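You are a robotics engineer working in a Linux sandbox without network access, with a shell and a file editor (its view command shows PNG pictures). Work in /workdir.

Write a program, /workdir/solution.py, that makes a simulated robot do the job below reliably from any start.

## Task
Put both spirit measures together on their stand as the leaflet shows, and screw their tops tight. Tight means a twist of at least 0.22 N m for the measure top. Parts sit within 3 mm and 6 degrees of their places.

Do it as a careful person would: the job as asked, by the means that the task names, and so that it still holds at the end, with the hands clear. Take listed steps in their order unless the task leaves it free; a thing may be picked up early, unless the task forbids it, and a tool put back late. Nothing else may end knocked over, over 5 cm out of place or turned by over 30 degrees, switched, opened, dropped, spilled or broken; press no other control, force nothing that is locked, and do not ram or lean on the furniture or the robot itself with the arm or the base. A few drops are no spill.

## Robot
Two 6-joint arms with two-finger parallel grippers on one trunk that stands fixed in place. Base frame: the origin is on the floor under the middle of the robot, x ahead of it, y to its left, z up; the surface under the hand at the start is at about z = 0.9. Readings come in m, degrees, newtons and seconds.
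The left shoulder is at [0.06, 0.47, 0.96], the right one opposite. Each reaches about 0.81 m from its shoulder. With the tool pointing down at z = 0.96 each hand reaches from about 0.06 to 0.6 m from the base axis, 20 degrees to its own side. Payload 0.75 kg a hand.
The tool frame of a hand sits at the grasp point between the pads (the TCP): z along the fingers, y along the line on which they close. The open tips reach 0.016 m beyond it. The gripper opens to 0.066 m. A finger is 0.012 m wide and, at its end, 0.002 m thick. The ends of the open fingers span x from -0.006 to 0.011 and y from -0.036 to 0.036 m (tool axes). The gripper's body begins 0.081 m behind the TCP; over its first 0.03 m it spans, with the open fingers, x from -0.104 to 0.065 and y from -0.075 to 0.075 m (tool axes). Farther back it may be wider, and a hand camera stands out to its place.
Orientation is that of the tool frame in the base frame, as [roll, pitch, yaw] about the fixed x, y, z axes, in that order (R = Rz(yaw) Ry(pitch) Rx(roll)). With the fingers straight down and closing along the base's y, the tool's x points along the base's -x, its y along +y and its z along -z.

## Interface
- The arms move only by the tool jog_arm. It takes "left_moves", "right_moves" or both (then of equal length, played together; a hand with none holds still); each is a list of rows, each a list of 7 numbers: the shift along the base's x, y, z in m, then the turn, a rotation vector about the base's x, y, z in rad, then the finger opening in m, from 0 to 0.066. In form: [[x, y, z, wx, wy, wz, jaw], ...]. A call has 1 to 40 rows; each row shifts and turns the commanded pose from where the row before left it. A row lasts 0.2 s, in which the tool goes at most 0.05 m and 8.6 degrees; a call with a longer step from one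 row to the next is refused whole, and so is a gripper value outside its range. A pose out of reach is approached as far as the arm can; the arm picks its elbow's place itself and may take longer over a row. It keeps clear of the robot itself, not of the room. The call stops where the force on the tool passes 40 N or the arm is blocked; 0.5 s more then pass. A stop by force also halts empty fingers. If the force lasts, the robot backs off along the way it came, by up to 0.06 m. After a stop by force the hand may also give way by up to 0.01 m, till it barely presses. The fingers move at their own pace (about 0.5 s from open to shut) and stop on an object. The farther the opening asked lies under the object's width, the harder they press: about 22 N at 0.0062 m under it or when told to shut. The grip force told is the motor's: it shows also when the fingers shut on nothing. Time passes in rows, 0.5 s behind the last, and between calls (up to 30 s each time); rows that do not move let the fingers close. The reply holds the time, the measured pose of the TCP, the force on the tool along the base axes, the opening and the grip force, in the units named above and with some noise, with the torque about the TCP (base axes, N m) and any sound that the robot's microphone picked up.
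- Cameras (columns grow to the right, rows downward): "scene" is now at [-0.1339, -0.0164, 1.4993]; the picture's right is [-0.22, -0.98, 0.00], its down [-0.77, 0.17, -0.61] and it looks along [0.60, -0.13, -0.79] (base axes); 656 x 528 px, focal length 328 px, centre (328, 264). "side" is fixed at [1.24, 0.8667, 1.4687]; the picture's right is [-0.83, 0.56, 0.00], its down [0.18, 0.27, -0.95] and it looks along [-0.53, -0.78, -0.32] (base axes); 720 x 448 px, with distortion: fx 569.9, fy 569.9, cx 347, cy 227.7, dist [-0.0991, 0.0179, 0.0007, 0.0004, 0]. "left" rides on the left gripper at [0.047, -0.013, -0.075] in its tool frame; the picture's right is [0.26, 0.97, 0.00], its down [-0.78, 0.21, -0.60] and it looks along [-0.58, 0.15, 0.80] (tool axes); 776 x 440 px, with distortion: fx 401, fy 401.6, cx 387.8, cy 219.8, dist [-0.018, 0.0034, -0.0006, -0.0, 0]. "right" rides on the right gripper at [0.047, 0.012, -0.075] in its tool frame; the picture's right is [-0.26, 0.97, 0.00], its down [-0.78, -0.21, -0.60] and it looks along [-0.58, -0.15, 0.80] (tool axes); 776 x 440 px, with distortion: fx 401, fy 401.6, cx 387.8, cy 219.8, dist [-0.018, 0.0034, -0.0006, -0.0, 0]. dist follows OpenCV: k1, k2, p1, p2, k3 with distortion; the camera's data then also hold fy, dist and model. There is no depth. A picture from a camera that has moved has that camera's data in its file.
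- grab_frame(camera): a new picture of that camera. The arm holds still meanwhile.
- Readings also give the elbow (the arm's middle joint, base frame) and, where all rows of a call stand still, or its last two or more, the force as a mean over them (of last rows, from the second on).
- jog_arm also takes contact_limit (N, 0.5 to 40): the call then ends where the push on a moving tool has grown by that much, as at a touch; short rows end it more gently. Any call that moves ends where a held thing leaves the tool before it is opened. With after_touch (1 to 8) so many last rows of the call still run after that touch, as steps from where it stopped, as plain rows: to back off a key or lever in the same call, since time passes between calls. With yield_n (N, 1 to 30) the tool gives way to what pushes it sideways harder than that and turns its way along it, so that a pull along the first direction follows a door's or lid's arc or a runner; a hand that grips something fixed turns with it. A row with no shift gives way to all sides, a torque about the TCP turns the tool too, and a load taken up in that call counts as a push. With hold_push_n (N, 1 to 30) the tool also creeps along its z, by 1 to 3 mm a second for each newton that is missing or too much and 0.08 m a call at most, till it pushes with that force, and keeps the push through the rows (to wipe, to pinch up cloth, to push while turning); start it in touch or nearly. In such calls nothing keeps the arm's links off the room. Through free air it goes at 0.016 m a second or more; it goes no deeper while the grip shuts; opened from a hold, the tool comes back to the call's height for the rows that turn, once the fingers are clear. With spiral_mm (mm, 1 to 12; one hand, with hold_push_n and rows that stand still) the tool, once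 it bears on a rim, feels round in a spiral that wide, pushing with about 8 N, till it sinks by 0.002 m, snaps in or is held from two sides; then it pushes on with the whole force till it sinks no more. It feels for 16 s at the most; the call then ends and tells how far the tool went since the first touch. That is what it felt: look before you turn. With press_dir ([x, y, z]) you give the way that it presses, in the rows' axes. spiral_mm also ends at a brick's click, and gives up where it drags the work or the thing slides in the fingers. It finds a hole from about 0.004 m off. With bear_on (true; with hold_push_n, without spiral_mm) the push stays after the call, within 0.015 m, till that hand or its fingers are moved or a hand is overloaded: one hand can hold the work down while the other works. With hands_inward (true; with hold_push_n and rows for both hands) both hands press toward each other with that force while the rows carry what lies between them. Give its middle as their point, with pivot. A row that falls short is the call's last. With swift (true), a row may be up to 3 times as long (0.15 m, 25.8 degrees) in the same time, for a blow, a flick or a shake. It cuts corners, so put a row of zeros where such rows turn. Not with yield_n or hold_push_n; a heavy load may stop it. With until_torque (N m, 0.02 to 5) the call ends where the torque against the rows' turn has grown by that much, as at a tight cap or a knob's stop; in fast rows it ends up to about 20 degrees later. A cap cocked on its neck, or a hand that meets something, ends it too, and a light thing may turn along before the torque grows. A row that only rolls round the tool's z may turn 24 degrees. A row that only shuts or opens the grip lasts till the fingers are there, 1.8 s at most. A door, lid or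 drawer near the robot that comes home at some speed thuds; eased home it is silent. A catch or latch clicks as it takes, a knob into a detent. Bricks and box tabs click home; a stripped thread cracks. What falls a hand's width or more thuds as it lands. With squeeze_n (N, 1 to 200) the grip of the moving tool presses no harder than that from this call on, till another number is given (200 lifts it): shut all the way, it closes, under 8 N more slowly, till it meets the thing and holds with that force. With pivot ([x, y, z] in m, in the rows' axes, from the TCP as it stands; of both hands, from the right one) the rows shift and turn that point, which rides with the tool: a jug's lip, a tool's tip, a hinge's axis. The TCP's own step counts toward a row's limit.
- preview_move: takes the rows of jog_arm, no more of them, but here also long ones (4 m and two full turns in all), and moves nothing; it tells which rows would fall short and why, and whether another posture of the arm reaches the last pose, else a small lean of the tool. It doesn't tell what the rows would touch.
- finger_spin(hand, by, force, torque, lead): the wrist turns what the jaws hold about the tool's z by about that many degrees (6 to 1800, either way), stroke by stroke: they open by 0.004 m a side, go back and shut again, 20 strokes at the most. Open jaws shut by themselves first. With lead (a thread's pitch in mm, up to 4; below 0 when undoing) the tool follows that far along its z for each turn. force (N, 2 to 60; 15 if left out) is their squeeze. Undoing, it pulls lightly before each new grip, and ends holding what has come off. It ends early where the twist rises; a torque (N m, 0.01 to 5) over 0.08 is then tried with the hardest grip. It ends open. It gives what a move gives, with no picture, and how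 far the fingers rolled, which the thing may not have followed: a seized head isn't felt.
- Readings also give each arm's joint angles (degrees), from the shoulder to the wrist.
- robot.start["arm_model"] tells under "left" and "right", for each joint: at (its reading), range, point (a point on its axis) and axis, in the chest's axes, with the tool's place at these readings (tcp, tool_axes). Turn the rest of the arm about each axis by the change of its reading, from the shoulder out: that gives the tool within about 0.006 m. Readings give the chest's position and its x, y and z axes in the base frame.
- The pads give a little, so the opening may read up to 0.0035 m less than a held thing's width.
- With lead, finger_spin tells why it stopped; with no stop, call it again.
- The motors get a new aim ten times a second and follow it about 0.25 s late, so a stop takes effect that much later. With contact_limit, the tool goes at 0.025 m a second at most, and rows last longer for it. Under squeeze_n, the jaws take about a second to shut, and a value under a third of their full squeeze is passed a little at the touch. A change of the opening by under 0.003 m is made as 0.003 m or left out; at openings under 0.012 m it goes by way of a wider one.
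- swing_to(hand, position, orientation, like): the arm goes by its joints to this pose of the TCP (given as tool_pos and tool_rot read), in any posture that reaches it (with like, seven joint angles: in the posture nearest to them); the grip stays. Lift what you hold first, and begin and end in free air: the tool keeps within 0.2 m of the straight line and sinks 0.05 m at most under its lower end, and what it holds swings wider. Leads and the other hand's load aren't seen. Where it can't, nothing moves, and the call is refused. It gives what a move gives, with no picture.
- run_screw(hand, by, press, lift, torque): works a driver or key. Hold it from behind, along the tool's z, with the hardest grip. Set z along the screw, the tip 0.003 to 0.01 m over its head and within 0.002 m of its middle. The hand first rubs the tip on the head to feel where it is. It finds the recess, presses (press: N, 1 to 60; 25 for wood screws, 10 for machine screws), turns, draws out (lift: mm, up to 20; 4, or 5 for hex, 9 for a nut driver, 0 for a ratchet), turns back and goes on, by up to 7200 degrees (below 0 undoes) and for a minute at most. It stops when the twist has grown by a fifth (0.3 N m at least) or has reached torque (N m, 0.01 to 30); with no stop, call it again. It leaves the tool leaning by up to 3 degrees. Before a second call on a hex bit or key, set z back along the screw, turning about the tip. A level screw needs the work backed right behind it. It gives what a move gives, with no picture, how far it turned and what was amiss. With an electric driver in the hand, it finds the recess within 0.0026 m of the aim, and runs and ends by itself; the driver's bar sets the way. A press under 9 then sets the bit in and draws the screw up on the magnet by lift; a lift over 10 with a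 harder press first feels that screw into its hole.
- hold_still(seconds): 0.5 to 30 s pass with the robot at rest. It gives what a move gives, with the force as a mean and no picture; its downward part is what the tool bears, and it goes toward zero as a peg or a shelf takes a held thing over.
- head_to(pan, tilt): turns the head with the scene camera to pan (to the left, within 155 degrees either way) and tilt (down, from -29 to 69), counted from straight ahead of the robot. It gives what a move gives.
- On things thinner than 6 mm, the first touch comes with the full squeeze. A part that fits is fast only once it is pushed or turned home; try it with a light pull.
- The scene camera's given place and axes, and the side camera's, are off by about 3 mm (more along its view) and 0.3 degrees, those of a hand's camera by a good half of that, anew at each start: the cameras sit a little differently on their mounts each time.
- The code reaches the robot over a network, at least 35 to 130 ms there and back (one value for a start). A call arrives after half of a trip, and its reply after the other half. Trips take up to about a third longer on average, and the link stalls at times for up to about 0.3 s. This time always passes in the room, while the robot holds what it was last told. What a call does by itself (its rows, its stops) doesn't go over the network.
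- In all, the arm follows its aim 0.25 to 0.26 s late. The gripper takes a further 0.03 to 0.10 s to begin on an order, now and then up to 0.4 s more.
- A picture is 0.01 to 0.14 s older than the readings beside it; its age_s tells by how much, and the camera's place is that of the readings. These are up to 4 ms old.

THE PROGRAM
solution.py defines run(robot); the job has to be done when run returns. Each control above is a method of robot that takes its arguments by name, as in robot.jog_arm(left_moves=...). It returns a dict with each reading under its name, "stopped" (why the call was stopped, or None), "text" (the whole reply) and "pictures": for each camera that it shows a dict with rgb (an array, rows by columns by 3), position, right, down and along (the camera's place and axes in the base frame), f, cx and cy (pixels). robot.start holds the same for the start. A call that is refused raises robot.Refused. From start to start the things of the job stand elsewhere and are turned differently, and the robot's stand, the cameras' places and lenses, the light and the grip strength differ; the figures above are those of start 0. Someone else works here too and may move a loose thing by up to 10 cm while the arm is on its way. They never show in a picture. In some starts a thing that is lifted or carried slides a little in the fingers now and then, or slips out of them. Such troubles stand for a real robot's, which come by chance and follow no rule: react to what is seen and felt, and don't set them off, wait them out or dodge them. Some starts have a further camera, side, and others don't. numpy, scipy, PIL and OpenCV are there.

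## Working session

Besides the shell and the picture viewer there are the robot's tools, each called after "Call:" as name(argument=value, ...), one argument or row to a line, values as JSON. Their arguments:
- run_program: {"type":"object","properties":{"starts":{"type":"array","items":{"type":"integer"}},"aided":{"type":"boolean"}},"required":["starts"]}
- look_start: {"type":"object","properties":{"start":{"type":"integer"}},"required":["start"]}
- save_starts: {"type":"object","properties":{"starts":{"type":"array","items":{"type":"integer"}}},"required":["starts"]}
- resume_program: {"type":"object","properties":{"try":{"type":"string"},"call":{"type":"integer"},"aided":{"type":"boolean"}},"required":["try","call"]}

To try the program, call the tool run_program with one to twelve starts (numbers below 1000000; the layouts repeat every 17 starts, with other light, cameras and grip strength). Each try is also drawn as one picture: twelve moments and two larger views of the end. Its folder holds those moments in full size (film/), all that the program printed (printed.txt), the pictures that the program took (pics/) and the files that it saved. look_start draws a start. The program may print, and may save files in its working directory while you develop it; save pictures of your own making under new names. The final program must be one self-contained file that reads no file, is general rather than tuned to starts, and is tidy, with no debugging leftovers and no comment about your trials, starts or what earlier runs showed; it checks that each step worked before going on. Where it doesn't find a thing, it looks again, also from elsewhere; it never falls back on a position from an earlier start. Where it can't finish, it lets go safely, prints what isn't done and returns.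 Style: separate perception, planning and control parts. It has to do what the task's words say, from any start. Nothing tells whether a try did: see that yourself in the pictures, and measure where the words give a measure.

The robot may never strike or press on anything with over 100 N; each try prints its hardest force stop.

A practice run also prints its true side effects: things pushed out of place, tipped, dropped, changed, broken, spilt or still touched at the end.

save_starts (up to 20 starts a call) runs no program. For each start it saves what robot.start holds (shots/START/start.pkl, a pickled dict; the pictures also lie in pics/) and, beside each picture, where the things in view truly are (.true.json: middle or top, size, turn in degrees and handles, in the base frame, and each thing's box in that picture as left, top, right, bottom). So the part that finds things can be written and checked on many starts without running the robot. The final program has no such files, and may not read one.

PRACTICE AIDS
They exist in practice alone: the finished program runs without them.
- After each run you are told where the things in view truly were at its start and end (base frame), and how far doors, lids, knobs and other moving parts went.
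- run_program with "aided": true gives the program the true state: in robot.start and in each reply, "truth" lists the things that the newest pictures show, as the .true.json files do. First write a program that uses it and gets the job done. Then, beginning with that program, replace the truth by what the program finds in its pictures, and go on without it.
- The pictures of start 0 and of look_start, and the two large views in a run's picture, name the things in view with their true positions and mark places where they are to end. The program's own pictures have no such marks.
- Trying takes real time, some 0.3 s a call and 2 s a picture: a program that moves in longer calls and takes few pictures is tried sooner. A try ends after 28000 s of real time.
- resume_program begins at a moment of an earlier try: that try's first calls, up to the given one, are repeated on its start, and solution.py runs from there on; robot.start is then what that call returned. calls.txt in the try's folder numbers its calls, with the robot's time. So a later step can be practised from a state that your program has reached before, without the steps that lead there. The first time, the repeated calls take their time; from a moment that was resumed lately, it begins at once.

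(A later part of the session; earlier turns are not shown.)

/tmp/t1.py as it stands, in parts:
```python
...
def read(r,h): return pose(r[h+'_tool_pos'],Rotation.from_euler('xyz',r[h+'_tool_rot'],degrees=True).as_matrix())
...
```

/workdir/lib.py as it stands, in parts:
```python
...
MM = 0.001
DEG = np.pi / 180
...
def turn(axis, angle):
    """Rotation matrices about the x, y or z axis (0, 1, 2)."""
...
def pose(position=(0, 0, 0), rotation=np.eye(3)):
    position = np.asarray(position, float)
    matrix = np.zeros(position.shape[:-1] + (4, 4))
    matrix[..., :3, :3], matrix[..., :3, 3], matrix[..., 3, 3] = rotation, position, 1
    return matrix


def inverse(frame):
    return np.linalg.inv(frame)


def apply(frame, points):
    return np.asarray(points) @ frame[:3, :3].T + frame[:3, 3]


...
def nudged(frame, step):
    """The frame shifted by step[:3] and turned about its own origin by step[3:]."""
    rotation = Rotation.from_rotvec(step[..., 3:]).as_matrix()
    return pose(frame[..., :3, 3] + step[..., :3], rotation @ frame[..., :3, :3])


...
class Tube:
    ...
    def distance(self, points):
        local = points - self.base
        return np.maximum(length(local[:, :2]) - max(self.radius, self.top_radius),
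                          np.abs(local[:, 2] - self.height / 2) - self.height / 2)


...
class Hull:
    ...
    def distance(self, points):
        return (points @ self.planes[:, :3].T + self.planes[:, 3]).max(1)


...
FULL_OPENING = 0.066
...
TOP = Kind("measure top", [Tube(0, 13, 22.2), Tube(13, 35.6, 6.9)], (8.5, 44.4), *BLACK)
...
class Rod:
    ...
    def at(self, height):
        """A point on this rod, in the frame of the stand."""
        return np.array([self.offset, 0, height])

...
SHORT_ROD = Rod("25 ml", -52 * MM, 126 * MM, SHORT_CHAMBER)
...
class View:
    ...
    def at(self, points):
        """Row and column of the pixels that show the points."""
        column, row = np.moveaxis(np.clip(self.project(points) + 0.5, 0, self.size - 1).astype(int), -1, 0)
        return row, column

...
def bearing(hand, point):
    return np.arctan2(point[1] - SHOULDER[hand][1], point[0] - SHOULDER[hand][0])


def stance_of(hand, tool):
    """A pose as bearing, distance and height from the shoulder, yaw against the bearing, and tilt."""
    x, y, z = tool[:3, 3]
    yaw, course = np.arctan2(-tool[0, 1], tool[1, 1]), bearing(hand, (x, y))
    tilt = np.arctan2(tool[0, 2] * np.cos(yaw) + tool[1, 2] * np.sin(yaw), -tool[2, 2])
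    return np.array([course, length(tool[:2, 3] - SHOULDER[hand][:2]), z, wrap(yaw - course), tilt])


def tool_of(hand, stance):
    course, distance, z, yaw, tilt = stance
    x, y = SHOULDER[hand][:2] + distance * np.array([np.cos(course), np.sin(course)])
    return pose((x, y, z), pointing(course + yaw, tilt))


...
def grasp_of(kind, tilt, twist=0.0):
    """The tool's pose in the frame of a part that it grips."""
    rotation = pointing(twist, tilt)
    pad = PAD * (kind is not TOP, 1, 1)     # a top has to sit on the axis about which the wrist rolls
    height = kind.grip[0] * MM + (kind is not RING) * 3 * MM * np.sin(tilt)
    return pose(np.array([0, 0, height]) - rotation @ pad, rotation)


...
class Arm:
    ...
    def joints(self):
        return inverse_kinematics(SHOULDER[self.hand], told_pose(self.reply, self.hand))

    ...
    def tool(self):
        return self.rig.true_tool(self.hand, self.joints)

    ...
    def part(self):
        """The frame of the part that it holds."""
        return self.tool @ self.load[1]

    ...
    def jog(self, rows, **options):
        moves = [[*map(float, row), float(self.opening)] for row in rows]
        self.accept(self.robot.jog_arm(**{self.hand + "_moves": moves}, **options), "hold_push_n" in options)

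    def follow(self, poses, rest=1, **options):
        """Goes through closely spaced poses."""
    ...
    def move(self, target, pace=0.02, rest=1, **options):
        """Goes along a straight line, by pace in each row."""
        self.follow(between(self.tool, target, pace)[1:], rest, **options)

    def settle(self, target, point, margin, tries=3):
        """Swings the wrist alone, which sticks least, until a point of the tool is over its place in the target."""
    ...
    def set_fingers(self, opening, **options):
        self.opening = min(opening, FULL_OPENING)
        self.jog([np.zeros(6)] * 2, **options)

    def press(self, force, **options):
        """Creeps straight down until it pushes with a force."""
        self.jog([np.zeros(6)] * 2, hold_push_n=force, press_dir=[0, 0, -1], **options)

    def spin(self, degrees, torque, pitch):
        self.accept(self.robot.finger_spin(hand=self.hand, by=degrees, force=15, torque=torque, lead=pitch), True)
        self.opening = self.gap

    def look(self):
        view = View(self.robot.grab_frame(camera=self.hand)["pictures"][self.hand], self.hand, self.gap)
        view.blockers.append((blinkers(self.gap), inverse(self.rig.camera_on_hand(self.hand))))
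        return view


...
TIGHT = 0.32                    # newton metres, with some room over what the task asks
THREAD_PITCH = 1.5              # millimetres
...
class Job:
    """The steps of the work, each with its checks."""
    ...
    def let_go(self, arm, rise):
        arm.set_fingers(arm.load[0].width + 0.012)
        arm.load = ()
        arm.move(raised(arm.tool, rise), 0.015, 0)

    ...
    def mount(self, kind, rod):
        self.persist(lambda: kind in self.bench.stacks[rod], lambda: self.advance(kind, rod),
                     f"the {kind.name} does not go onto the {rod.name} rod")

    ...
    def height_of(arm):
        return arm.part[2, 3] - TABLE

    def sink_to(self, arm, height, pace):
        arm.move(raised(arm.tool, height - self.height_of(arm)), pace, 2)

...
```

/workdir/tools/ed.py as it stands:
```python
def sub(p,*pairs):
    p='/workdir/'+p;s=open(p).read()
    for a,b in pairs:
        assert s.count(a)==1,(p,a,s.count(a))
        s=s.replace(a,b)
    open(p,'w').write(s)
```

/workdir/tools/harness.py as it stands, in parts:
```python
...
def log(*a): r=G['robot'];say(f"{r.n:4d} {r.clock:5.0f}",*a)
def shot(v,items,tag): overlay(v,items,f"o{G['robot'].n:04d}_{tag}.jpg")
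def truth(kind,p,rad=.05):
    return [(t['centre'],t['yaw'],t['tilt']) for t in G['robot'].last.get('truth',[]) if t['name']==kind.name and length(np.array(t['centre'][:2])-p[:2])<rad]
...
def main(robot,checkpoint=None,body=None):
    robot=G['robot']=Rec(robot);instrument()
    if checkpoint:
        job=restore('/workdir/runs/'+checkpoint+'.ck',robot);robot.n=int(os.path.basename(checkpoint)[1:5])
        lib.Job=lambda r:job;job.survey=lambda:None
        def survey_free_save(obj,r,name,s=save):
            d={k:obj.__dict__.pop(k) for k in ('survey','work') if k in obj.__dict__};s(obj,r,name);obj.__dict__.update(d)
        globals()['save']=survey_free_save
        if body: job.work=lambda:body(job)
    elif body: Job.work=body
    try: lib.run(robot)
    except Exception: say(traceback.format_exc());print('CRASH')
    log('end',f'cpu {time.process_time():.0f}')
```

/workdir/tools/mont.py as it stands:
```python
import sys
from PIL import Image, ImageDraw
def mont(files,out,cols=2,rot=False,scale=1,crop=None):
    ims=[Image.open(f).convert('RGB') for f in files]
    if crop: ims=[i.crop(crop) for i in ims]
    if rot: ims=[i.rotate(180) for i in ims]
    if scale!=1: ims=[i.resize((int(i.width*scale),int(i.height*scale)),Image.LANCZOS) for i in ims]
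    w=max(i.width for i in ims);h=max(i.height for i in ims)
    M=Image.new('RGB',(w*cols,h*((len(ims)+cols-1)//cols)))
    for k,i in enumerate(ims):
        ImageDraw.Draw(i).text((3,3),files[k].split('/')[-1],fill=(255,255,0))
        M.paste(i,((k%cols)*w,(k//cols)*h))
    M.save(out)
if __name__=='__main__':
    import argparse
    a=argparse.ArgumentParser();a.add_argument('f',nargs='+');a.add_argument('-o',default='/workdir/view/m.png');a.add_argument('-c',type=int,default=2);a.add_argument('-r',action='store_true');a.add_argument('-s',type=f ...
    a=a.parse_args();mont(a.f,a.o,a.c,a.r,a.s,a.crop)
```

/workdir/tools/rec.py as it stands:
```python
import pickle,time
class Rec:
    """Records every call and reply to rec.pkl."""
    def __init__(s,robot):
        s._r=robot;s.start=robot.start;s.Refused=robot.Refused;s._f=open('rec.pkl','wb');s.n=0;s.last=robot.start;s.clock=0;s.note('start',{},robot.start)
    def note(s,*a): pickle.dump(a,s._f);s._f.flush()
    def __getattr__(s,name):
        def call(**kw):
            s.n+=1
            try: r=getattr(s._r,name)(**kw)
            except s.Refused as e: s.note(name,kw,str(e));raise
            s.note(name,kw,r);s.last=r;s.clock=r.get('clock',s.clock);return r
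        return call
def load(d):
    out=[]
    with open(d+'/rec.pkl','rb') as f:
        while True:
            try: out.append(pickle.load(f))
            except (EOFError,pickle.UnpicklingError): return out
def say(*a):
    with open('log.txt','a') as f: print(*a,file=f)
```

```bash
cd /workdir/runs/022_start8; cat log.txt | cut -c1-150 | head -70
```

```text
Traceback (most recent call last):
  File "/workdir/tools/harness.py", line 94, in main
    try: lib.run(robot)
         ~~~~~~~^^^^^^^
  File "/workdir/lib.py", line 1880, in run
    job.work()
    ~~~~~~~~^^
  File "/workdir/tools/harness.py", line 92, in <lambda>
    if body: job.work=lambda:body(job)
                             ~~~~^^^^^
  File "solution.py", line 7, in body
    for kind, rod in LEAFLET[:12]: j.mount(kind, rod)
                                   ~~~~~~~^^^^^^^^^^^
  File "/workdir/tools/harness.py", line 35, in g
    c=before(*a,**k) if before else None
      ~~~~~~^^^^^^^^
  File "/workdir/tools/harness.py", line 54, in <lambda>
    hook(Job,'mount',lambda j,k,r:k in j.bench.stacks[r] or ck(j,f'{k.name} {r.name}'))
                                                            ~~^^^^^^^^^^^^^^^^^^^^^^^^
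  File "/workdir/tools/harness.py", line 52, in ck
    if not j.loaded_arm(): save(j,G['robot'],f"c{G['robot'].n:04d}")
                           ~~~~^^^^^^^^^^^^^^^^^^^^^^^^^^^^^^^^^^^^^
  File "/workdir/tools/harness.py", line 90, in survey_free_save
    d={k:obj.__dict__.pop(k) for k in ('survey','work') if k in obj.__dict__};s(obj,r,name);obj.__dict__.update(d)
                                                                              ~^^^^^^^^^^^^
  File "/workdir/tools/harness.py", line 16, in save
    with open(name+'.ck','wb') as f: P(f).dump(obj)
                                     ~~~~~~~~~^^^^^
_pickle.PicklingError: Can't pickle <class 'lib.Job'>: it's not the same object as lib.Job

 282     0 end cpu 1
```

```bash
cd /workdir; python - <<'E'
s=open('tools/harness.py').read()
a=s.index("        lib.Job=lambda r:job");b=s.index("    try: lib.run")
s=s[:a]+'''        Job.__init__=lambda j,r:j.__dict__.update(job.__dict__);Job.survey=lambda j:None
    if body: Job.work=body
'''+s[b:]
open('tools/harness.py','w').write(s)
E
```

```text
(no output)
```

Call:
resume_program(
  try="017_start8",
  call=282,
  aided=true,
)

```text
start 8: the program ran to its end; ended at 872 s after 169 calls; force stops 0; side effects: none; picture: runs/023_start8/film.png
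truly, at the start (base frame, m): measure stand middle [0.421, -0.023, 0.976], turned 93.0 degrees; push bar middle [0.309, 0.153, 0.906], turned -86.0 degrees; spring middle [0.34, 0.081, 0.909], turned 93.0 degrees; valve body middle [0.433, -0.282, 0.913], turned 5.0 degrees; seal ring middle [0.45, -0.46, 0.915], turned -104.0 degrees; plunger middle [0.418, 0.172, 0.91], turned 26.0 degrees; short chamber middle [0.312, 0.296, 0.921], turned 152.0 degrees; cork collar middle [0.457, -0.358, 0.91], turned 167.0 degrees; push bar middle [0.33, -0.01, 0.906], turned 125.0 degrees; spring middle [0.362, 0.151, 0.909], turned 37.0 degrees; valve body middle [0.282, -0.591, 0.913], turned -17.0 degrees; seal ring middle [0.433, -0.533, 0.915], turned -104.0 degrees; plunger middle [0.398, -0.175, 0.91], turned 51.0 degrees; tall chamber middle [0.471, -0.609, 0.934], turned 5.0 degrees; cork collar middle [0.346, -0.176, 0.91], turned 177.0 degrees; measure top middle [0.305, -0.288, 0.918], turned 70.0 degrees
truly, at the end (base frame, m): measure stand middle [0.322, -0.112, 0.976], turned 85.0 degrees; push bar middle [0.326, -0.06, 0.928], turned -97.0 degrees; spring middle [0.317, -0.164, 0.943], turned 62.0 degrees; valve body middle [0.326, -0.06, 0.966], turned 36.0 degrees; seal ring middle [0.318, -0.163, 0.969], turned -130.0 degrees; plunger middle [0.326, -0.06, 0.989], turned 0.0 degrees; short chamber middle [0.318, -0.163, 0.993], turned 107.0 degrees; cork collar middle [0.457, -0.358, 0.91], turned 167.0 degrees; push bar middle [0.318, -0.164, 0.928], turned 86.0 degrees; spring middle [0.326, -0.061, 0.943], turned 20.0 degrees; valve body middle [0.318, -0.164, 0.966], turned 60.0 degrees; seal ring middle [0.326, -0.06, 0.969], turned -125.0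 degrees; plunger middle [0.318, -0.164, 0.989], turned 59.0 degrees; tall chamber middle [0.326, -0.06, 1.006], turned 83.0 degrees; cork collar middle [0.368, -0.34, 0.91], turned 154.0 degrees; measure top middle [0.305, -0.288, 0.918], turned 70.0 degrees
Not done: measure top on the 25 ml rod, measure top on the 50 ml rod, cork collar on the 25 ml rod, cork collar on the 50 ml rod
```

```bash
cd /workdir/runs/023_start8; cat log.txt | cut -c1-150 | head -70
```

```text
 282     0 == seal ring 25 ml
 282     0 pick seal ring right [ 449.3 -458.6] [74.8 10. ]
 284   571   see 1.04 [-0.3 -0.6 -0. ] 
 291   581   held 0.65 0.70 [-0.6 -0.2 -0.8  0.1 -1.1  0.2] gap 19.4
 293   586   held 0.59 0.68 [ 1.1 -0.3 -1.8 -0.1 -1.8  0.3] gap 19.4
 293   586   stand 2mm sup 0.69 share 0.23 off 0.5 yaw 0.0
 298   594   rim 78 [-0.1  0.1  3.7] -> [-0.1 -0.1  2.9]
 298   594   let go [-0.1 -0.1 80.9] gap 41.3
 302   599   stand 2mm sup 0.66 share 0.98 off 0.6 yaw -0.1
 302   599   seat 1.03 [-0.1  0.   1.   0.8  0.4  0. ] [([0.317, -0.164, 0.969], -130.0, 0)]
 302   599 == seal ring 50 ml
 302   599 pick seal ring right [ 432.  -531.4] [85.8 10. ]
 304   606   see 1.05 [ 4.6 -3.5 -0.1] 
 311   616   held 0.46 0.72 [ 4.9 -0.4 -0.8 -0.3 -4.5  0.1] gap 19.2
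 313   622   held 0.71 0.73 [-0.  -0.  -0.6 -0.2  1.3 -0.2] gap 19.2
 313   622   stand 2mm sup 0.65 share 0.32 off 0.4 yaw -0.0
 316   629   rim 78 [-0.4  0.5  0.2] -> [-1.6  0.8  1.7]
 316   629   let go [-1.6  0.8 79.7] gap 41.3
 320   635   stand 2mm sup 0.66 share 0.89 off 0.6 yaw -0.1
 320   635   seat 0.86 [ 0.1 -0.4  5.5  0.1 -0.6  0. ] [([0.325, -0.062, 0.975], -123.0, 17)]
 322   638   stand 2mm sup 0.71 share 0.85 off 0.3 yaw -0.1
 322   638   seat 0.82 [ 0.3  0.9  5.3 -1.  -0.7  0. ] [([0.325, -0.062, 0.975], -123.0, 17)]
 324   642   stand 2mm sup 0.70 share 1.00 off 0.5 yaw -0.1
 324   642   seat 0.80 [-0.5 -0.3  1.9  0.4 -3.2 -0. ] [([0.325, -0.062, 0.975], -123.0, 17)]
 324   642 == plunger 25 ml
 324   642 pick plunger right [ 370.  -271.3] [ 0. 10.]
 326   648   see 0.84 [-0.6 -0.1 -0.4] 
 331   657 !! Setback pick_up the fingers have missed the part
 331   657   draw back
 333   661 pick plunger right [ 369.1 -271.5] [ 0. 10.]
 335   664   see 0.89 [-0.1  1.8 -0.2] 
 341   672   held 0.57 0.58 [ 1.2 -0.   0.6 -0.1 -0.7 -0. ] gap 13.0
 343   675   held 0.61 0.61 [ 0.   0.  -0.2  0.   0.2  0. ] gap 13.0
 343   675   stand 2mm sup 0.68 share 0.22 off 0.4 yaw 0.1
 348   682   rim 126 [-0.2  0.6  2.3] -> [ 0.7 -0.3 -6.6]
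 349   685   let go [ 0.5  0.4 80.1] gap 13.0
 353   690   stand 2mm sup 0.68 share 0.99 off 0.7 yaw -0.1
 353   690   seat 0.95 [ 0.2  0.   1.7 -1.4 -1.3  0. ] [([0.317, -0.164, 0.989], 59.0, 0)]
 353   690 == plunger 50 ml
 353   690 pick plunger left [416.3 173.3] [ 0. 35.]
 356   699   see 0.97 [ 0.3 -0.3 -0.1] 
 362   708   held 0.58 0.62 [-0.5  0.1 -0.4 -0.2  0.3  0. ] gap 12.7
 364   711   held 0.55 0.58 [ 0.1  0.1  0.1 -0.2  0.3  0. ] gap 12.7
 364   711   stand 2mm sup 0.64 share 0.39 off 1.7 yaw 0.2
 370   720   rim 152 [ 0.3  0.2 -1.2] -> [-0.4 -0.1 -5.4]
 371   723   let go [ 0.   0.6 80.6] gap 12.7
 375   728   stand 2mm sup 0.66 share 0.98 off 1.3 yaw 0.1
 375   728   seat 1.03 [ 0.2 -0.4  1.6 -1.8  2.1  0. ] [([0.326, -0.06, 0.989], 3.0, 0)]
 375   728 == short chamber 25 ml
 375   728 pick short chamber left [308.8 298.4] [ 0. 10.]
 377   733   see 1.14 [-0.2 -0.3  0.7] 
 383   742   held 0.54 0.54 [-0.1  0.1  0.2  0.3 -1.3  0. ] gap 40.0
 385   745   held 0.58 0.57 [-0.2 -0.1  0.  -0.2  0.5 -0. ] gap 40.0
 387   748   let go z 0.4 gap 40.0
 389   751   down [279.7  57.6]
 389   751 pick short chamber right [279.7  57.6] [ 0. 20.]
 392   765   see 1.08 [ 0.2 -1.2  1.7] 
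 399   776   held 0.48 0.49 [-0.1 -0.3  1.6  0.  -0.8  0. ] gap 39.7
 401   781   held 0.52 0.45 [-0.4  0.   0.3 -0.   0.   0. ] gap 39.7
 401   781   stand 2mm sup 0.80 share 0.09 off 1.0 yaw 0.4
 406   790   rim 78 [-0.2 -0.2  5.2] -> [ 0.8 -0.7 -5.3]
 407   791   let go [ 1.2 -0.9 72.6] gap 39.7
 411   797   stand 2mm sup 0.63 share 0.99 off 1.3 yaw -0.2
 411   797   seat 1.26 [-0.5 -1.   2.1 -1.2  0.2 -0. ] [([0.318, -0.163, 0.993], 107.0, 0)]
 411   797 == tall chamber 50 ml
 411   797 pick tall chamber right [ 470.5 -608.4] [ 0. 20.]
 413   803   see 1.11 [-0.5  0.8 -0.3] 
 419   812   held 0.47 0.47 [ 0.1 -0.3 -0.3 -0.3 -0.3 -0. ] gap 39.4
 421   818   held 0.59 0.59 [ 0.3 -0.1 -0.1 -0.  -0.1 -0. ] gap 39.4
 421   818   stand 2mm sup 0.57 share 0.27 off 4.1 yaw -1.9
```

```bash
cd /workdir/runs/023_start8; cat log.txt | cut -c1-150 | tail -n +71; ls *.ck; python ../../tools/mont.py o0293_held.jpg o0302_seat.jpg o0320_seat.jpg o0324_seat.jpg o0421_stand.jpg $(ls o*_seat.jpg | tail -1) -c 2 -s .9
```

```text
 423   823   held 0.48 0.53 [ 0.  -0.   0.2  0.1  0.5  0. ] gap 39.4
 425   826   let go z 4.5 gap 39.4
 427   830   down [ 401.5 -258.4]
 429   833   stand 2mm sup 0.61 share 0.96 off 1.1 yaw -0.1
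 429   833 pick tall chamber right [ 401.5 -258.4] [ 0. 20.]
 431   836   see 1.07 [-0.9 -0.1  0.4] 
 437   845   held 0.50 0.53 [0.8 0.3 0.5 0.6 0.  0. ] gap 39.4
 439   849   held 0.60 0.61 [ 0.5 -0.2 -0.3 -0.2 -0.7 -0. ] gap 39.4
 439   849   stand 2mm sup 0.55 share 0.28 off 1.6 yaw -0.5
 445   859   rim 78 [-1.   0.2 -0.3] -> [ 0.3  0.2 -4.4]
 446   860   let go [ 1.2 -0.3 73.4] gap 39.4
 450   867   stand 2mm sup 0.57 share 0.92 off 0.9 yaw -0.2
 450   867   stand 10mm sup 0.58 share 0.92 off 1.0 yaw -0.3
 450   867   seat 1.19 [ 0.2  0.1  2.2  0.1 -1.2 -0. ] [([0.326, -0.06, 1.006], 83.0, 0)]
 451   872 end cpu 18
c0282.ck
c0291p.ck
c0302.ck
c0311p.ck
c0324.ck
c0353.ck
c0375.ck
c0411.ck
c0450.ck
```

View /workdir/view/m.png

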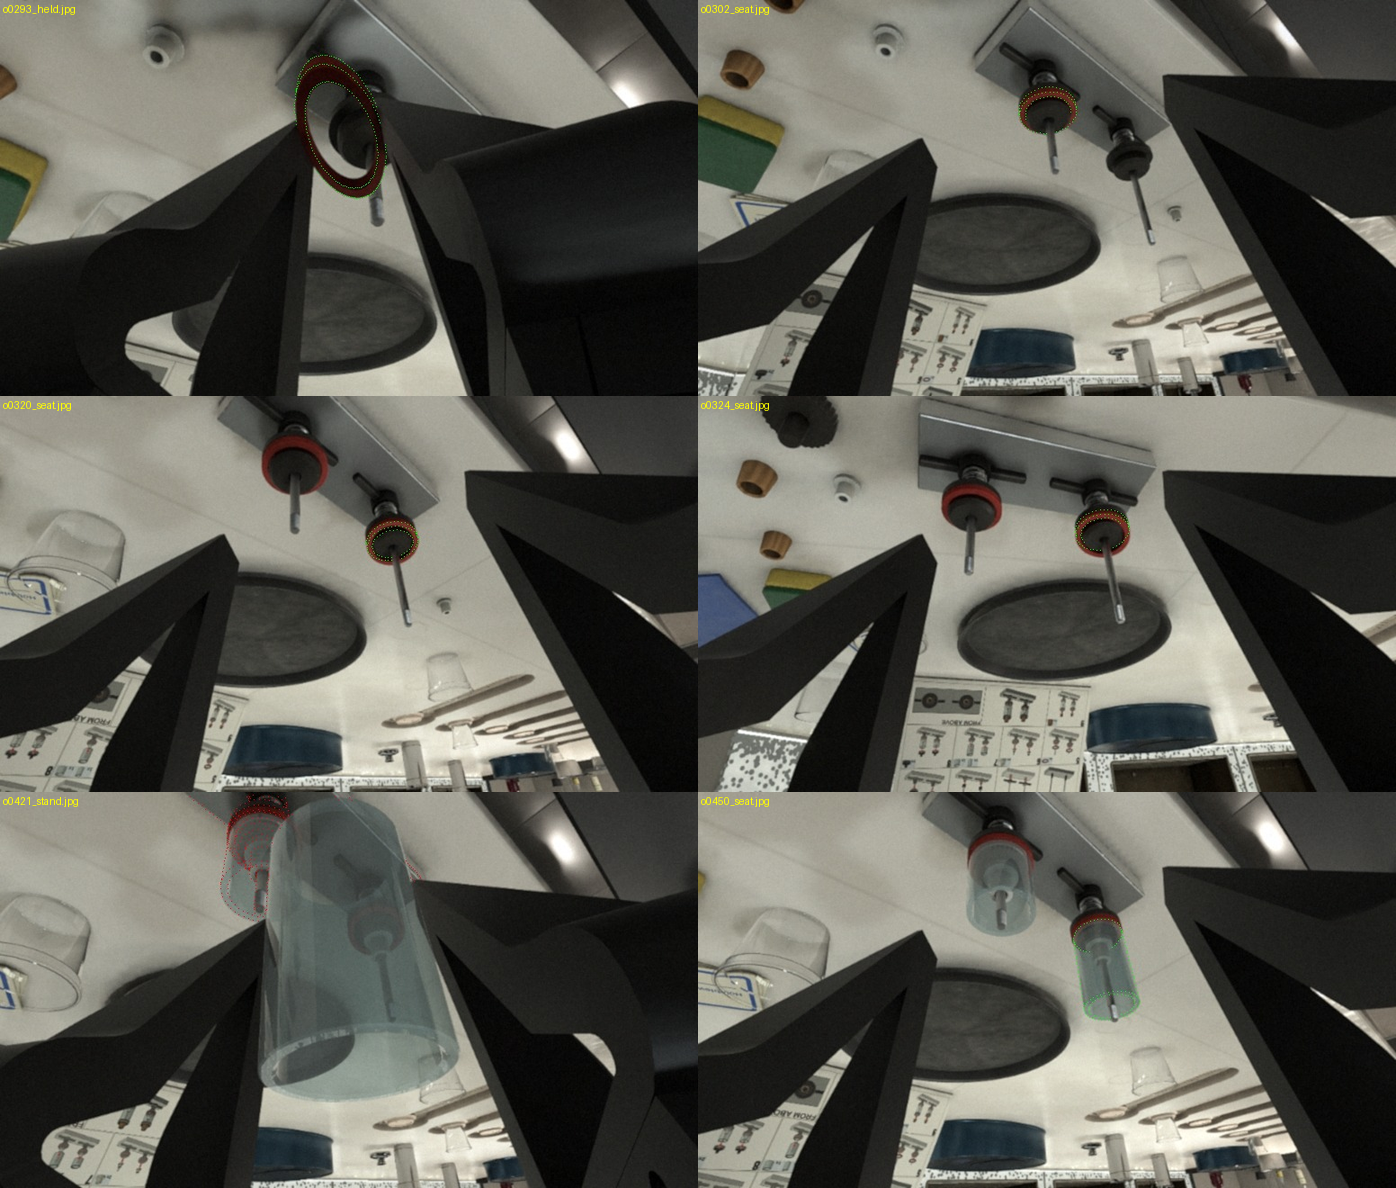

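```bash
cd /workdir
cat > solution.py <<'E'
import sys; sys.path[:0]=['/workdir','/workdir/tools']
import harness,lib
from lib import *
from harness import log,shot,truth
from rec import say
def screw(j,arm,rod):
    def tr():
        v=arm.look();shot(v,[],'top');log('true',truth(TOP,arm.tool[:3,3]),f'h {j.height_of(arm)/MM:.1f} roll {arm.joints[5]/DEG:.0f} gap {arm.gap/MM:.1f}')
    tr()
    for k in range(6):
        arm.spin(360 if k<2 else 1080,TIGHT,THREAD_PITCH);say(arm.reply['text'][:330] if k else arm.reply['text']);st=arm.reply['stopped'];tr()
        if st: break
    j.let_go(arm,0.035)
def body(j):
    lib.ATTEMPTS=1;Job.screw_on=screw
    j.bench.loose=[t for t in j.bench.loose if t.kind is not TOP or t.distance(np.array([.305,-.288]))<.02];TOP.count=1
    j.mount(TOP,SHORT_ROD)
def run(robot): harness.main(robot,'023_start8/c0450',body=body)
E
```

```text
(no output)
```

Call:
resume_program(
  try="023_start8",
  call=450,
  aided=true,
)

```text
start 8: the program ran to its end; ended at 1123 s after 28 calls; force stops 0; side effects: none; picture: runs/024_start8/film.png
truly, at the start (base frame, m): measure stand middle [0.421, -0.023, 0.976], turned 93.0 degrees; push bar middle [0.309, 0.153, 0.906], turned -86.0 degrees; spring middle [0.34, 0.081, 0.909], turned 93.0 degrees; valve body middle [0.433, -0.282, 0.913], turned 5.0 degrees; seal ring middle [0.45, -0.46, 0.915], turned -104.0 degrees; plunger middle [0.418, 0.172, 0.91], turned 26.0 degrees; short chamber middle [0.312, 0.296, 0.921], turned 152.0 degrees; cork collar middle [0.457, -0.358, 0.91], turned 167.0 degrees; push bar middle [0.33, -0.01, 0.906], turned 125.0 degrees; spring middle [0.362, 0.151, 0.909], turned 37.0 degrees; valve body middle [0.282, -0.591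, 0.913], turned -17.0 degrees; seal ring middle [0.433, -0.533, 0.915], turned -104.0 degrees; plunger middle [0.398, -0.175, 0.91], turned 51.0 degrees; tall chamber middle [0.471, -0.609, 0.934], turned 5.0 degrees; cork collar middle [0.346, -0.176, 0.91], turned 177.0 degrees; measure top middle [0.305, -0.288, 0.918], turned 70.0 degrees
truly, at the end (base frame, m): measure stand middle [0.322, -0.113, 0.976], turned 85.0 degrees; push bar middle [0.326, -0.061, 0.928], turned -97.0 degrees; spring middle [0.317, -0.164, 0.943], turned 62.0 degrees; valve body middle [0.326, -0.061, 0.966], turned 34.0 degrees; seal ring middle [0.317, -0.164, 0.969], turned -130.0 degrees; plunger middle [0.326, -0.061, 0.989], turned 1.0 degrees; short chamber middle [0.317, -0.164, 0.993], turned 106.0 degrees; cork collar middle [0.457, -0.358, 0.91], turned 167.0 degrees; push bar middle [0.317, -0.164, 0.928], turned 86.0 degrees; spring middle [0.326, -0.061, 0.943], turned 20.0 degrees; valve body middle [0.317, -0.164, 0.966], turned 60.0 degrees; seal ring middle [0.327, -0.06, 0.969], turned -126.0 degrees; plunger middle [0.317, -0.164, 0.989], turned 50.0 degrees; tall chamber middle [0.327, -0.061, 1.006], turned 82.0 degrees; cork collar middle [0.368, -0.34, 0.91], turned 154.0 degrees; measure top middle [0.317, -0.164, 1.032], turned 60.0 degrees
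Not done: measure top on the 50 ml rod, cork collar on the 25 ml rod, cork collar on the 50 ml rod
```

```bash
cd /workdir/runs/024_start8; cat log.txt | grep -v '^left_\|^chest\|^head' | cut -c1-330 | head -70
```

```text
 450     0 == measure top 25 ml
 450     0 pick measure top right [ 303.5 -287.3] [0. 0.]
 452   871   see 0.94 [-1.1  0.3  0.8] 
 458   879   held 0.46 0.44 [-0.  -0.4  0.4 -0.1 -0.8 -0. ] gap 42.1
 460   882   held 0.46 0.45 [ 0.1  0.3 -0.1 -0.1 -0.1 -0. ] gap 42.1
 460   882   stand 2mm sup 0.65 share 0.15 off 0.7 yaw 0.1
 464   890   ~ 4s dz -11.6 stopped in row 2 (right hand): it sank and bears again, or is held from two sides; the commanded pose is now t ['the right tool went since the first touch: [0.0001, 0.0001, -0.0075]']
 464   890   rim 126 [-0.4  0.1  3.6] -> [-0.4  0.1 -8. ]
 465   890 true [([0.317, -0.164, 1.035], 84.0, 0)] h 118.0 roll -1 gap 42.1
 466   957   ~ 67s dz -2.5 None ['fingers rolled: 209.0', 'strokes: 5']
clock: 956.6
right_tool_pos: [0.3159, -0.165, 1.0333]
right_tool_rot: [-178.3, -0.7, 53.6]
right_wrist_force: [2.1, 2.4, 1.1]
right_mean force: [1.67, 2.91, 2.05]
right_torque: [-0.09, 0.01, -0.03]
right_finger_gap: 0.0659
right_grasp_force: 0.1
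right_joint angles: [49.1, 7.2, 0.0, 86.1, 1.8, 86.1, 175.4]
right_elbow: [0.1231, -0.3971, 1.25]
fingers rolled: 209.0
strokes: 5
 467   957 true [([0.318, -0.164, 1.034], -124.0, 0)] h 115.5 roll 175 gap 65.9
 468  1002   ~ 46s dz -3.1 None ['fingers rolled: 360.0', 'strokes: 5']
clock: 1002.3
 469  1002 true [([0.318, -0.164, 1.033], -122.0, 0)] h 112.4 roll 113 gap 64.0
 470  1075   ~ 73s dz 2.2 None ['fingers rolled: 223.0', 'strokes: 5']
clock: 1075.3
 471  1075 true [([0.318, -0.164, 1.033], 18.0, 0)] h 114.6 roll 167 gap 65.9
 472  1112   ~ 37s dz 0.1 the twist at the wrist rose to the torque asked for ['fingers rolled: 288.0', 'strokes: 4']
clock: 1112.5
 473  1112 true [([0.317, -0.164, 1.032], 60.0, 0)] h 114.7 roll 81 gap 65.3
 473  1112   let go [ -1.3  -2.8 114.7] gap 65.3
 477  1119   stand 2mm sup 0.56 share 0.99 off 1.0 yaw -0.6
 477  1119   stand 10mm sup 0.56 share 0.99 off 1.1 yaw -0.7
 477  1119   seat 1.02 [-0.3 -0.3  0.7  0.8  0.3 -0. ] [([0.317, -0.164, 1.032], 60.0, 0)]
 478  1123 end cpu 4
```

```bash
cd /workdir
cat > solution.py <<'E'
import sys; sys.path[:0]=['/workdir','/workdir/tools']
import harness,lib
from lib import *
from harness import log,shot,truth
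from rec import say
def roll(arm,angle,step,**o):
    n=int(abs(angle)/step)+1;ax=arm.command[:3,2].copy()
    arm.command=nudged(arm.command,np.r_[0,0,0,ax*angle])
    arm.jog([np.r_[0,0,0,ax*angle/n]]*n+[np.zeros(6)]*2,**o)
def screw(j,arm,rod):
    h=arm.hand
    def tr(tag,pic=True):
        if pic: v=arm.look()
        p=apply(inverse(j.bench.stand.frame),arm.part[:3,3])-rod.at(0)
        log(tag,truth(TOP,arm.tool[:3,3]) if pic else '',p/MM,f'roll {arm.joints[5]/DEG:.0f} gap {arm.gap/MM:.1f}',arm.reply[h+'_grasp_force'],arm.reply[h+'_torque'],arm.reply[h+'_wrist_force'],str(arm.reply['stopped'])[:100])
    tr('on')
    for k in range(7):
        roll(arm,150*DEG-arm.joints[5],23*DEG,until_torque=0.08);st=arm.reply['stopped'];tr('fwd')
        if st: break
        arm.set_fingers(0.052);tr('open',0)
        roll(arm,-150*DEG-arm.joints[5],23*DEG);tr('back',0)
        arm.set_fingers(0,squeeze_n=8);tr('shut',0)
    arm.set_fingers(0.052);roll(arm,-60*DEG-arm.joints[5],23*DEG);arm.set_fingers(0,squeeze_n=200);tr('hard')
    for k in range(14):
        roll(arm,5*DEG,3*DEG);tr('step',k%3==2)
        if abs(arm.reply[h+'_torque'][2])>.42: break
    arm.set_fingers(0.052);tr('open')
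    arm.spin(90,TIGHT,1.0);tr('spin')
    j.let_go(arm,0.035)
def body(j):
    lib.ATTEMPTS=1;Job.screw_on=screw
    j.bench.loose=[t for t in j.bench.loose if t.kind is not TOP or t.distance(np.array([.305,-.288]))<.02];TOP.count=1
    j.mount(TOP,SHORT_ROD)
def run(robot): harness.main(robot,'023_start8/c0450',body=body)
E
```

```text
(no output)
```

Call:
resume_program(
  try="023_start8",
  call=450,
  aided=true,
)

```text
start 8: the program ran to its end; ended at 1042 s after 83 calls; force stops 0; side effects: none; picture: runs/025_start8/film.png
truly, at the start (base frame, m): measure stand middle [0.421, -0.023, 0.976], turned 93.0 degrees; push bar middle [0.309, 0.153, 0.906], turned -86.0 degrees; spring middle [0.34, 0.081, 0.909], turned 93.0 degrees; valve body middle [0.433, -0.282, 0.913], turned 5.0 degrees; seal ring middle [0.45, -0.46, 0.915], turned -104.0 degrees; plunger middle [0.418, 0.172, 0.91], turned 26.0 degrees; short chamber middle [0.312, 0.296, 0.921], turned 152.0 degrees; cork collar middle [0.457, -0.358, 0.91], turned 167.0 degrees; push bar middle [0.33, -0.01, 0.906], turned 125.0 degrees; spring middle [0.362, 0.151, 0.909], turned 37.0 degrees; valve body middle [0.282, -0.591, 0.913], turned -17.0 degrees; seal ring middle [0.433, -0.533, 0.915], turned -104.0 degrees; plunger middle [0.398, -0.175, 0.91], turned 51.0 degrees; tall chamber middle [0.471, -0.609, 0.934], turned 5.0 degrees; cork collar middle [0.346, -0.176, 0.91], turned 177.0 degrees; measure top middle [0.305, -0.288, 0.918], turned 70.0 degrees
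truly, at the end (base frame, m): measure stand middle [0.322, -0.114, 0.976], turned 86.0 degrees; push bar middle [0.326, -0.062, 0.928], turned -97.0 degrees; valve body middle [0.326, -0.062, 0.966], turned 35.0 degrees; seal ring middle [0.319, -0.166, 0.969], turned 136.0 degrees; plunger middle [0.326, -0.062, 0.989], turned 3.0 degrees; short chamber middle [0.319, -0.166, 0.993], turned -28.0 degrees; cork collar middle [0.457, -0.358, 0.91], turned 167.0 degrees; push bar middle [0.319, -0.165, 0.928], turned 87.0 degrees; spring middle [0.327, -0.062, 0.943], turned 23.0 degrees; valve body middle [0.318, -0.166, 0.966], turned -32.0 degrees; seal ring middle [0.327, -0.062, 0.969], turned -126.0 degrees; plunger middle [0.318, -0.166, 0.989], turned -42.0 degrees; tall chamber middle [0.327, -0.062, 1.006], turned 83.0 degrees; cork collar middle [0.368, -0.34, 0.91], turned 154.0 degrees; measure top middle [0.319, -0.165, 1.033], turned -50.0 degrees; measure top middle [0.346, -0.439, 0.918], turned -66.0 degrees
Not done: measure top on the 50 ml rod, cork collar on the 25 ml rod, cork collar on the 50 ml rod
```

```bash
cd /workdir/runs/025_start8; cat log.txt | cut -c1-200 | tail -n +7 | head -70
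```

```text
 466   907   ~ 19s dz -13.0 None ['the right tool went since the first touch: [-0.0009, 0.0, -0.0008]']
 466   907   rim 126 [-0.  1.  4.] -> [ 0.2  0.1 -9. ]
 467   907 on [([0.317, -0.164, 1.035], 84.0, 0)] [  0.2   0.1 117. ] roll 1 gap 42.1 17.1 [-0.34, 0.23, -0.04] [-0.7, -7.5, 15.2] None
 469   911 fwd [([0.317, -0.165, 1.035], -63.0, 0)] [ -1.9   0.5 115.2] roll 150 gap 42.1 16.7 [0.17, 0.19, 0.08] [-0.3, -7.0, 1.7] None
 470   913 open  [ -1.6   0.  114.9] roll 150 gap 52.1 0.1 [-0.1, 0.15, 0.02] [3.2, 4.3, 3.1] None
 471   916 back  [  2.    5.4 111.4] roll -150 gap 52.4 0.2 [-0.1, 0.13, -0.01] [-0.9, -1.1, 0.6] None
 472   918 shut  [ -1.6   2.9 111.6] roll -150 gap 42.9 7.6 [-0.1, 0.06, 0.0] [-0.8, -5.9, 2.7] None
 474   924 fwd [([0.317, -0.165, 1.034], 155.0, 0)] [ -4.9   0.5 106.6] roll 150 gap 41.0 7.0 [0.24, 0.17, 0.05] [-4.5, -13.7, -3.4] None
 475   925 open  [  0.3   3.8 108. ] roll 150 gap 52.1 0.0 [-0.1, 0.08, -0.03] [-2.2, -3.6, -1.7] None
 476   929 back  [  0.7   5.5 111.5] roll -150 gap 52.4 1.4 [-0.08, 0.04, -0.07] [-3.5, -5.6, -1.9] None
 477   931 shut  [ -1.8   1.8 111.5] roll -150 gap 42.4 7.7 [-0.06, -0.08, -0.02] [-2.5, -9.0, -0.4] None
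 479   938 fwd [([0.317, -0.165, 1.034], 12.0, 0)] [ -4.3   0.2 106.1] roll 150 gap 41.3 8.7 [0.1, -0.15, 0.08] [-2.8, -10.9, -3.7] None
 480   939 open  [  0.4   3.6 107.5] roll 150 gap 52.4 0.1 [-0.07, -0.03, 0.0] [-3.1, -4.4, -3.2] None
 481   943 back  [  1.    5.4 111.2] roll -150 gap 52.7 1.4 [0.12, -0.07, -0.13] [-5.3, -7.6, -2.7] None
 482   945 shut  [ -2.2   1.8 111.3] roll -150 gap 42.7 8.4 [0.0, -0.1, -0.07] [-2.6, -9.6, 0.3] None
 484   951 fwd [([0.318, -0.165, 1.033], -136.0, 0)] [ -5.5  -0.5 109.1] roll 150 gap 42.4 6.8 [0.03, -0.05, 0.03] [-3.6, -11.9, -0.2] None
 485   952 open  [ -0.8   3.8 110.8] roll 150 gap 52.4 0.2 [-0.12, 0.07, 0.01] [-3.2, -5.2, -2.4] None
 486   956 back  [  1.2   5.3 111.4] roll -150 gap 52.7 1.2 [0.13, -0.06, -0.06] [-4.7, -8.0, -2.7] None
 487   958 shut  [ -1.8   1.4 111.7] roll -150 gap 42.7 8.0 [0.04, -0.19, -0.07] [-2.7, -9.4, -0.2] None
 489   964 fwd [([0.318, -0.165, 1.033], 116.0, 0)] [ -5.2  -0.1 109.2] roll 150 gap 42.4 6.8 [0.04, -0.09, 0.07] [-3.4, -12.7, 0.6] None
 490   965 open  [ -0.3   4.1 109.9] roll 151 gap 52.4 0.1 [-0.14, 0.03, 0.05] [-2.9, -3.8, -2.1] None
 491   968 back  [  0.8   5.5 111.5] roll -150 gap 52.7 0.3 [0.14, -0.05, -0.04] [-4.3, -7.2, -3.0] None
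 492   970 shut  [ -2.3   2.4 111.4] roll -150 gap 42.7 7.5 [0.05, -0.12, -0.02] [-1.8, -10.6, -0.3] None
 494   977 fwd [([0.318, -0.165, 1.033], 8.0, 0)] [ -5.5  -0.3 109.6] roll 150 gap 42.4 7.2 [0.08, -0.1, 0.06] [-4.6, -13.1, 0.2] None
 495   978 open  [  0.1   3.9 109.8] roll 150 gap 52.4 0.3 [-0.16, 0.1, 0.02] [-2.1, -4.0, -1.8] None
 496   982 back  [  0.5   5.1 111.3] roll -150 gap 52.7 0.6 [0.17, -0.03, -0.05] [-5.4, -8.5, -3.3] None
 497   984 shut  [ -2.4   1.7 111.6] roll -150 gap 43.5 7.0 [0.0, -0.08, -0.03] [-2.1, -8.9, -0.1] None
 499   991 fwd [([0.317, -0.165, 1.032], -96.0, 0)] [ -4.7   0.3 105.1] roll 150 gap 41.3 8.5 [0.07, 0.25, 0.04] [-1.6, -9.7, -2.0] None
 500   992 open  [ -2.    2.8 105. ] roll 151 gap 52.4 1.2 [0.01, 0.26, -0.06] [-1.1, -6.2, -8.4] None
 501   995 back  [ -0.4   4.9 111.9] roll -150 gap 52.7 0.8 [0.0, 0.09, -0.06] [-4.6, -8.1, -2.9] None
 502   997 shut  [ -2.7   1.1 111.8] roll -151 gap 44.0 6.5 [0.04, -0.09, -0.08] [-3.3, -10.8, -0.3] None
 506  1002 hard [([0.318, -0.165, 1.033], 109.0, 1)] [  8.2   4.6 106.2] roll -61 gap 41.0 28.6 [-0.07, 0.07, 0.08] [2.1, 2.9, -0.2] None
 507  1003 step  [  8.5   4.1 106.2] roll -56 gap 41.0 29.4 [-0.24, 0.49, 0.08] [6.7, 6.5, 3.3] None
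 508  1004 step  [  8.8   3.4 106.2] roll -51 gap 41.0 28.8 [-0.15, 0.47, 0.08] [5.2, 5.8, 3.9] None
 510  1006 step [([0.317, -0.165, 1.033], 95.0, 1)] [  9.3   2.5 106.1] roll -46 gap 41.0 29.6 [-0.16, 0.43, 0.12] [7.8, 8.3, 4.8] None
 511  1007 step  [  9.3   2.2 106.2] roll -41 gap 41.0 29.0 [-0.14, 0.17, 0.1] [6.8, 7.8, 1.4] None
 512  1008 step  [  9.4   1.7 106.3] roll -36 gap 41.0 28.6 [-0.13, 0.16, 0.11] [8.4, 7.5, 2.1] None
 514  1010 step [([0.315, -0.165, 1.034], 79.0, 2)] [  9.5   1.1 106.2] roll -31 gap 41.0 29.6 [0.25, -0.09, 0.09] [4.5, 3.5, 0.2] None
 515  1011 step  [  9.4   0.7 106.3] roll -26 gap 41.0 29.1 [0.27, 0.06, 0.08] [4.3, 2.7, 0.1] None
 516  1013 step  [  9.    0.4 106.6] roll -21 gap 41.0 29.1 [-0.08, 0.17, 0.08] [7.3, 6.7, 1.4] None
 518  1014 step [([0.313, -0.165, 1.034], 65.0, 2)] [  8.8   0.  106.7] roll -16 gap 41.0 28.9 [0.23, 0.09, 0.08] [7.1, 4.3, 0.5] None
 519  1015 step  [  8.5  -0.6 106.7] roll -11 gap 41.0 29.4 [-0.07, 0.27, 0.12] [8.9, 8.2, 6.4] None
 520  1017 step  [  8.1  -1.2 106.8] roll -6 gap 41.0 28.8 [0.27, -0.04, 0.06] [5.8, 3.2, 0.0] None
 522  1018 step [([0.313, -0.165, 1.034], 50.0, 3)] [  7.5  -2.3 106.4] roll -1 gap 40.2 27.1 [0.12, 0.14, 0.05] [8.5, 5.5, 2.1] None
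 523  1020 step  [  7.   -2.7 106.5] roll 4 gap 40.2 27.1 [0.24, 0.31, 0.11] [7.4, 2.8, 4.7] None
 524  1021 step  [  6.2  -3.4 106.4] roll 9 gap 40.2 27.1 [0.33, 0.33, 0.14] [7.8, 4.2, 5.9] None
 526  1023 open [([0.319, -0.165, 1.033], 38.0, 0)] [  6.2  -3.8 106.1] roll 9 gap 52.4 0.0 [-0.08, 0.15, 0.01] [2.5, 2.9, 2.0] None
 527  1030   ~ 8s dz -0.9 None ['fingers rolled: 90.0', 'strokes: 2']
 528  1030 spin [([0.319, -0.165, 1.033], -50.0, 0)] [ -1.2  -3.5 105.3] roll 99 gap 63.2 0.0 [-0.13, 0.04, -0.01] [1.7, 1.2, 0.5] None
 528  1030   let go [ -1.2  -3.5 105.3] gap 63.2
 532  1037   stand 2mm sup 0.55 share 1.00 off 1.7 yaw 0.2
 532  1037   stand 10mm sup 0.55 share 1.00 off 2.4 yaw 0.6
 532  1037   seat 1.00 [-0.3 -0.1  0.8  0.9  0.7 -0. ] [([0.319, -0.165, 1.033], -50.0, 0)]
 533  1042 end cpu 4
```

```bash
cd /workdir
cat > solution.py <<'E'
import sys; sys.path[:0]=['/workdir','/workdir/tools']
import harness,lib
from lib import *
from harness import log,shot,truth
from rec import say
def screw(j,arm,rod):
    h=arm.hand
    def tr(tag,pic=True):
        if pic: v=arm.look()
        p=apply(inverse(j.bench.stand.frame),arm.tool[:3,3])-rod.at(0.0185)
        log(tag,truth(TOP,arm.tool[:3,3]) if pic else '',p/MM,f'roll {arm.joints[5]/DEG:.0f} gap {arm.gap/MM:.1f}',arm.reply[h+'_grasp_force'],arm.reply[h+'_torque'],arm.reply[h+'_wrist_force'],str(arm.reply['stopped'])[:100])
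    tr('on');by=140;n=0
    for k in range(8):
        arm.spin(by,TIGHT,1.0);st=arm.reply['stopped'];tr('spin')
        n+=bool(st)
        if n==2: break
        arm.opening=FULL_OPENING
        p=apply(j.bench.stand.frame,rod.at(rod.seats[TOP]+0.002))
        t=pose(p,turn(2,bearing(h,p)+(140 if not st else 30)*DEG))@grasp_of(TOP,0)
        s0,s1=stance_of(h,arm.tool),stance_of(h,t);log(s0[3]/DEG,s1[3]/DEG)
        arm.follow([tool_of(h,s0+(s1-s0)*a) for a in np.linspace(0,1,int(abs(s1-s0)[3]/(8*DEG))+2)[1:]],2);tr('back',0)
        arm.move(t,0.003,2);arm.settle(t,(0,0,.01),MM);tr('set',0);by=280
    j.let_go(arm,0.035)
def rim(j,arm,rim):
    j.sink_to(arm,rim-9*MM,0.003);log('probe',j.height_of(arm)/MM)
    if j.height_of(arm)>rim-3*MM: arm.press(4,spiral_mm=3)
def body(j):
    lib.ATTEMPTS=1;Job.screw_on=screw;Job.pass_rim=rim
    j.bench.loose=[t for t in j.bench.loose if t.kind is not TOP or t.distance(np.array([.305,-.288]))<.02];TOP.count=1
    j.mount(TOP,SHORT_ROD)
def run(robot): harness.main(robot,'023_start8/c0450',body=body)
E
```

```text
(no output)
```

Call:
resume_program(
  try="023_start8",
  call=450,
  aided=true,
)

```text
start 8: the program ran to its end; ended at 1056 s after 49 calls; force stops 0; side effects: none; picture: runs/026_start8/film.png
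truly, at the start (base frame, m): measure stand middle [0.421, -0.023, 0.976], turned 93.0 degrees; push bar middle [0.309, 0.153, 0.906], turned -86.0 degrees; spring middle [0.34, 0.081, 0.909], turned 93.0 degrees; valve body middle [0.433, -0.282, 0.913], turned 5.0 degrees; seal ring middle [0.45, -0.46, 0.915], turned -104.0 degrees; plunger middle [0.418, 0.172, 0.91], turned 26.0 degrees; short chamber middle [0.312, 0.296, 0.921], turned 152.0 degrees; cork collar middle [0.457, -0.358, 0.91], turned 167.0 degrees; push bar middle [0.33, -0.01, 0.906], turned 125.0 degrees; spring middle [0.362, 0.151, 0.909], turned 37.0 degrees; valve body middle [0.282, -0.591, 0.913], turned -17.0 degrees; seal ring middle [0.433, -0.533, 0.915], turned -104.0 degrees; plunger middle [0.398, -0.175, 0.91], turned 51.0 degrees; tall chamber middle [0.471, -0.609, 0.934], turned 5.0 degrees; cork collar middle [0.346, -0.176, 0.91], turned 177.0 degrees; measure top middle [0.305, -0.288, 0.918], turned 70.0 degrees
truly, at the end (base frame, m): measure stand middle [0.323, -0.112, 0.976], turned 86.0 degrees; push bar middle [0.327, -0.061, 0.928], turned -96.0 degrees; valve body middle [0.327, -0.061, 0.966], turned 35.0 degrees; seal ring middle [0.32, -0.164, 0.969], turned -129.0 degrees; plunger middle [0.327, -0.061, 0.989], turned 3.0 degrees; short chamber middle [0.319, -0.164, 0.993], turned 107.0 degrees; cork collar middle [0.457, -0.358, 0.91], turned 167.0 degrees; push bar middle [0.32, -0.164, 0.928], turned 87.0 degrees; spring middle [0.327, -0.061, 0.943], turned 21.0 degrees; valve body middle [0.319, -0.164, 0.966], turned 61.0 degrees; seal ring middle [0.327, -0.06, 0.969], turned -125.0 degrees; tall chamber middle [0.327, -0.061, 1.006], turned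 83.0 degrees; cork collar middle [0.368, -0.34, 0.91], turned 154.0 degrees; measure top middle [0.32, -0.164, 1.032], turned 56.0 degrees; measure top middle [0.346, -0.439, 0.918], turned -66.0 degrees; parts rest middle [0.462, -0.502, 0.906], turned -106.0 degrees
Not done: measure top on the 50 ml rod, cork collar on the 25 ml rod, cork collar on the 50 ml rod
```

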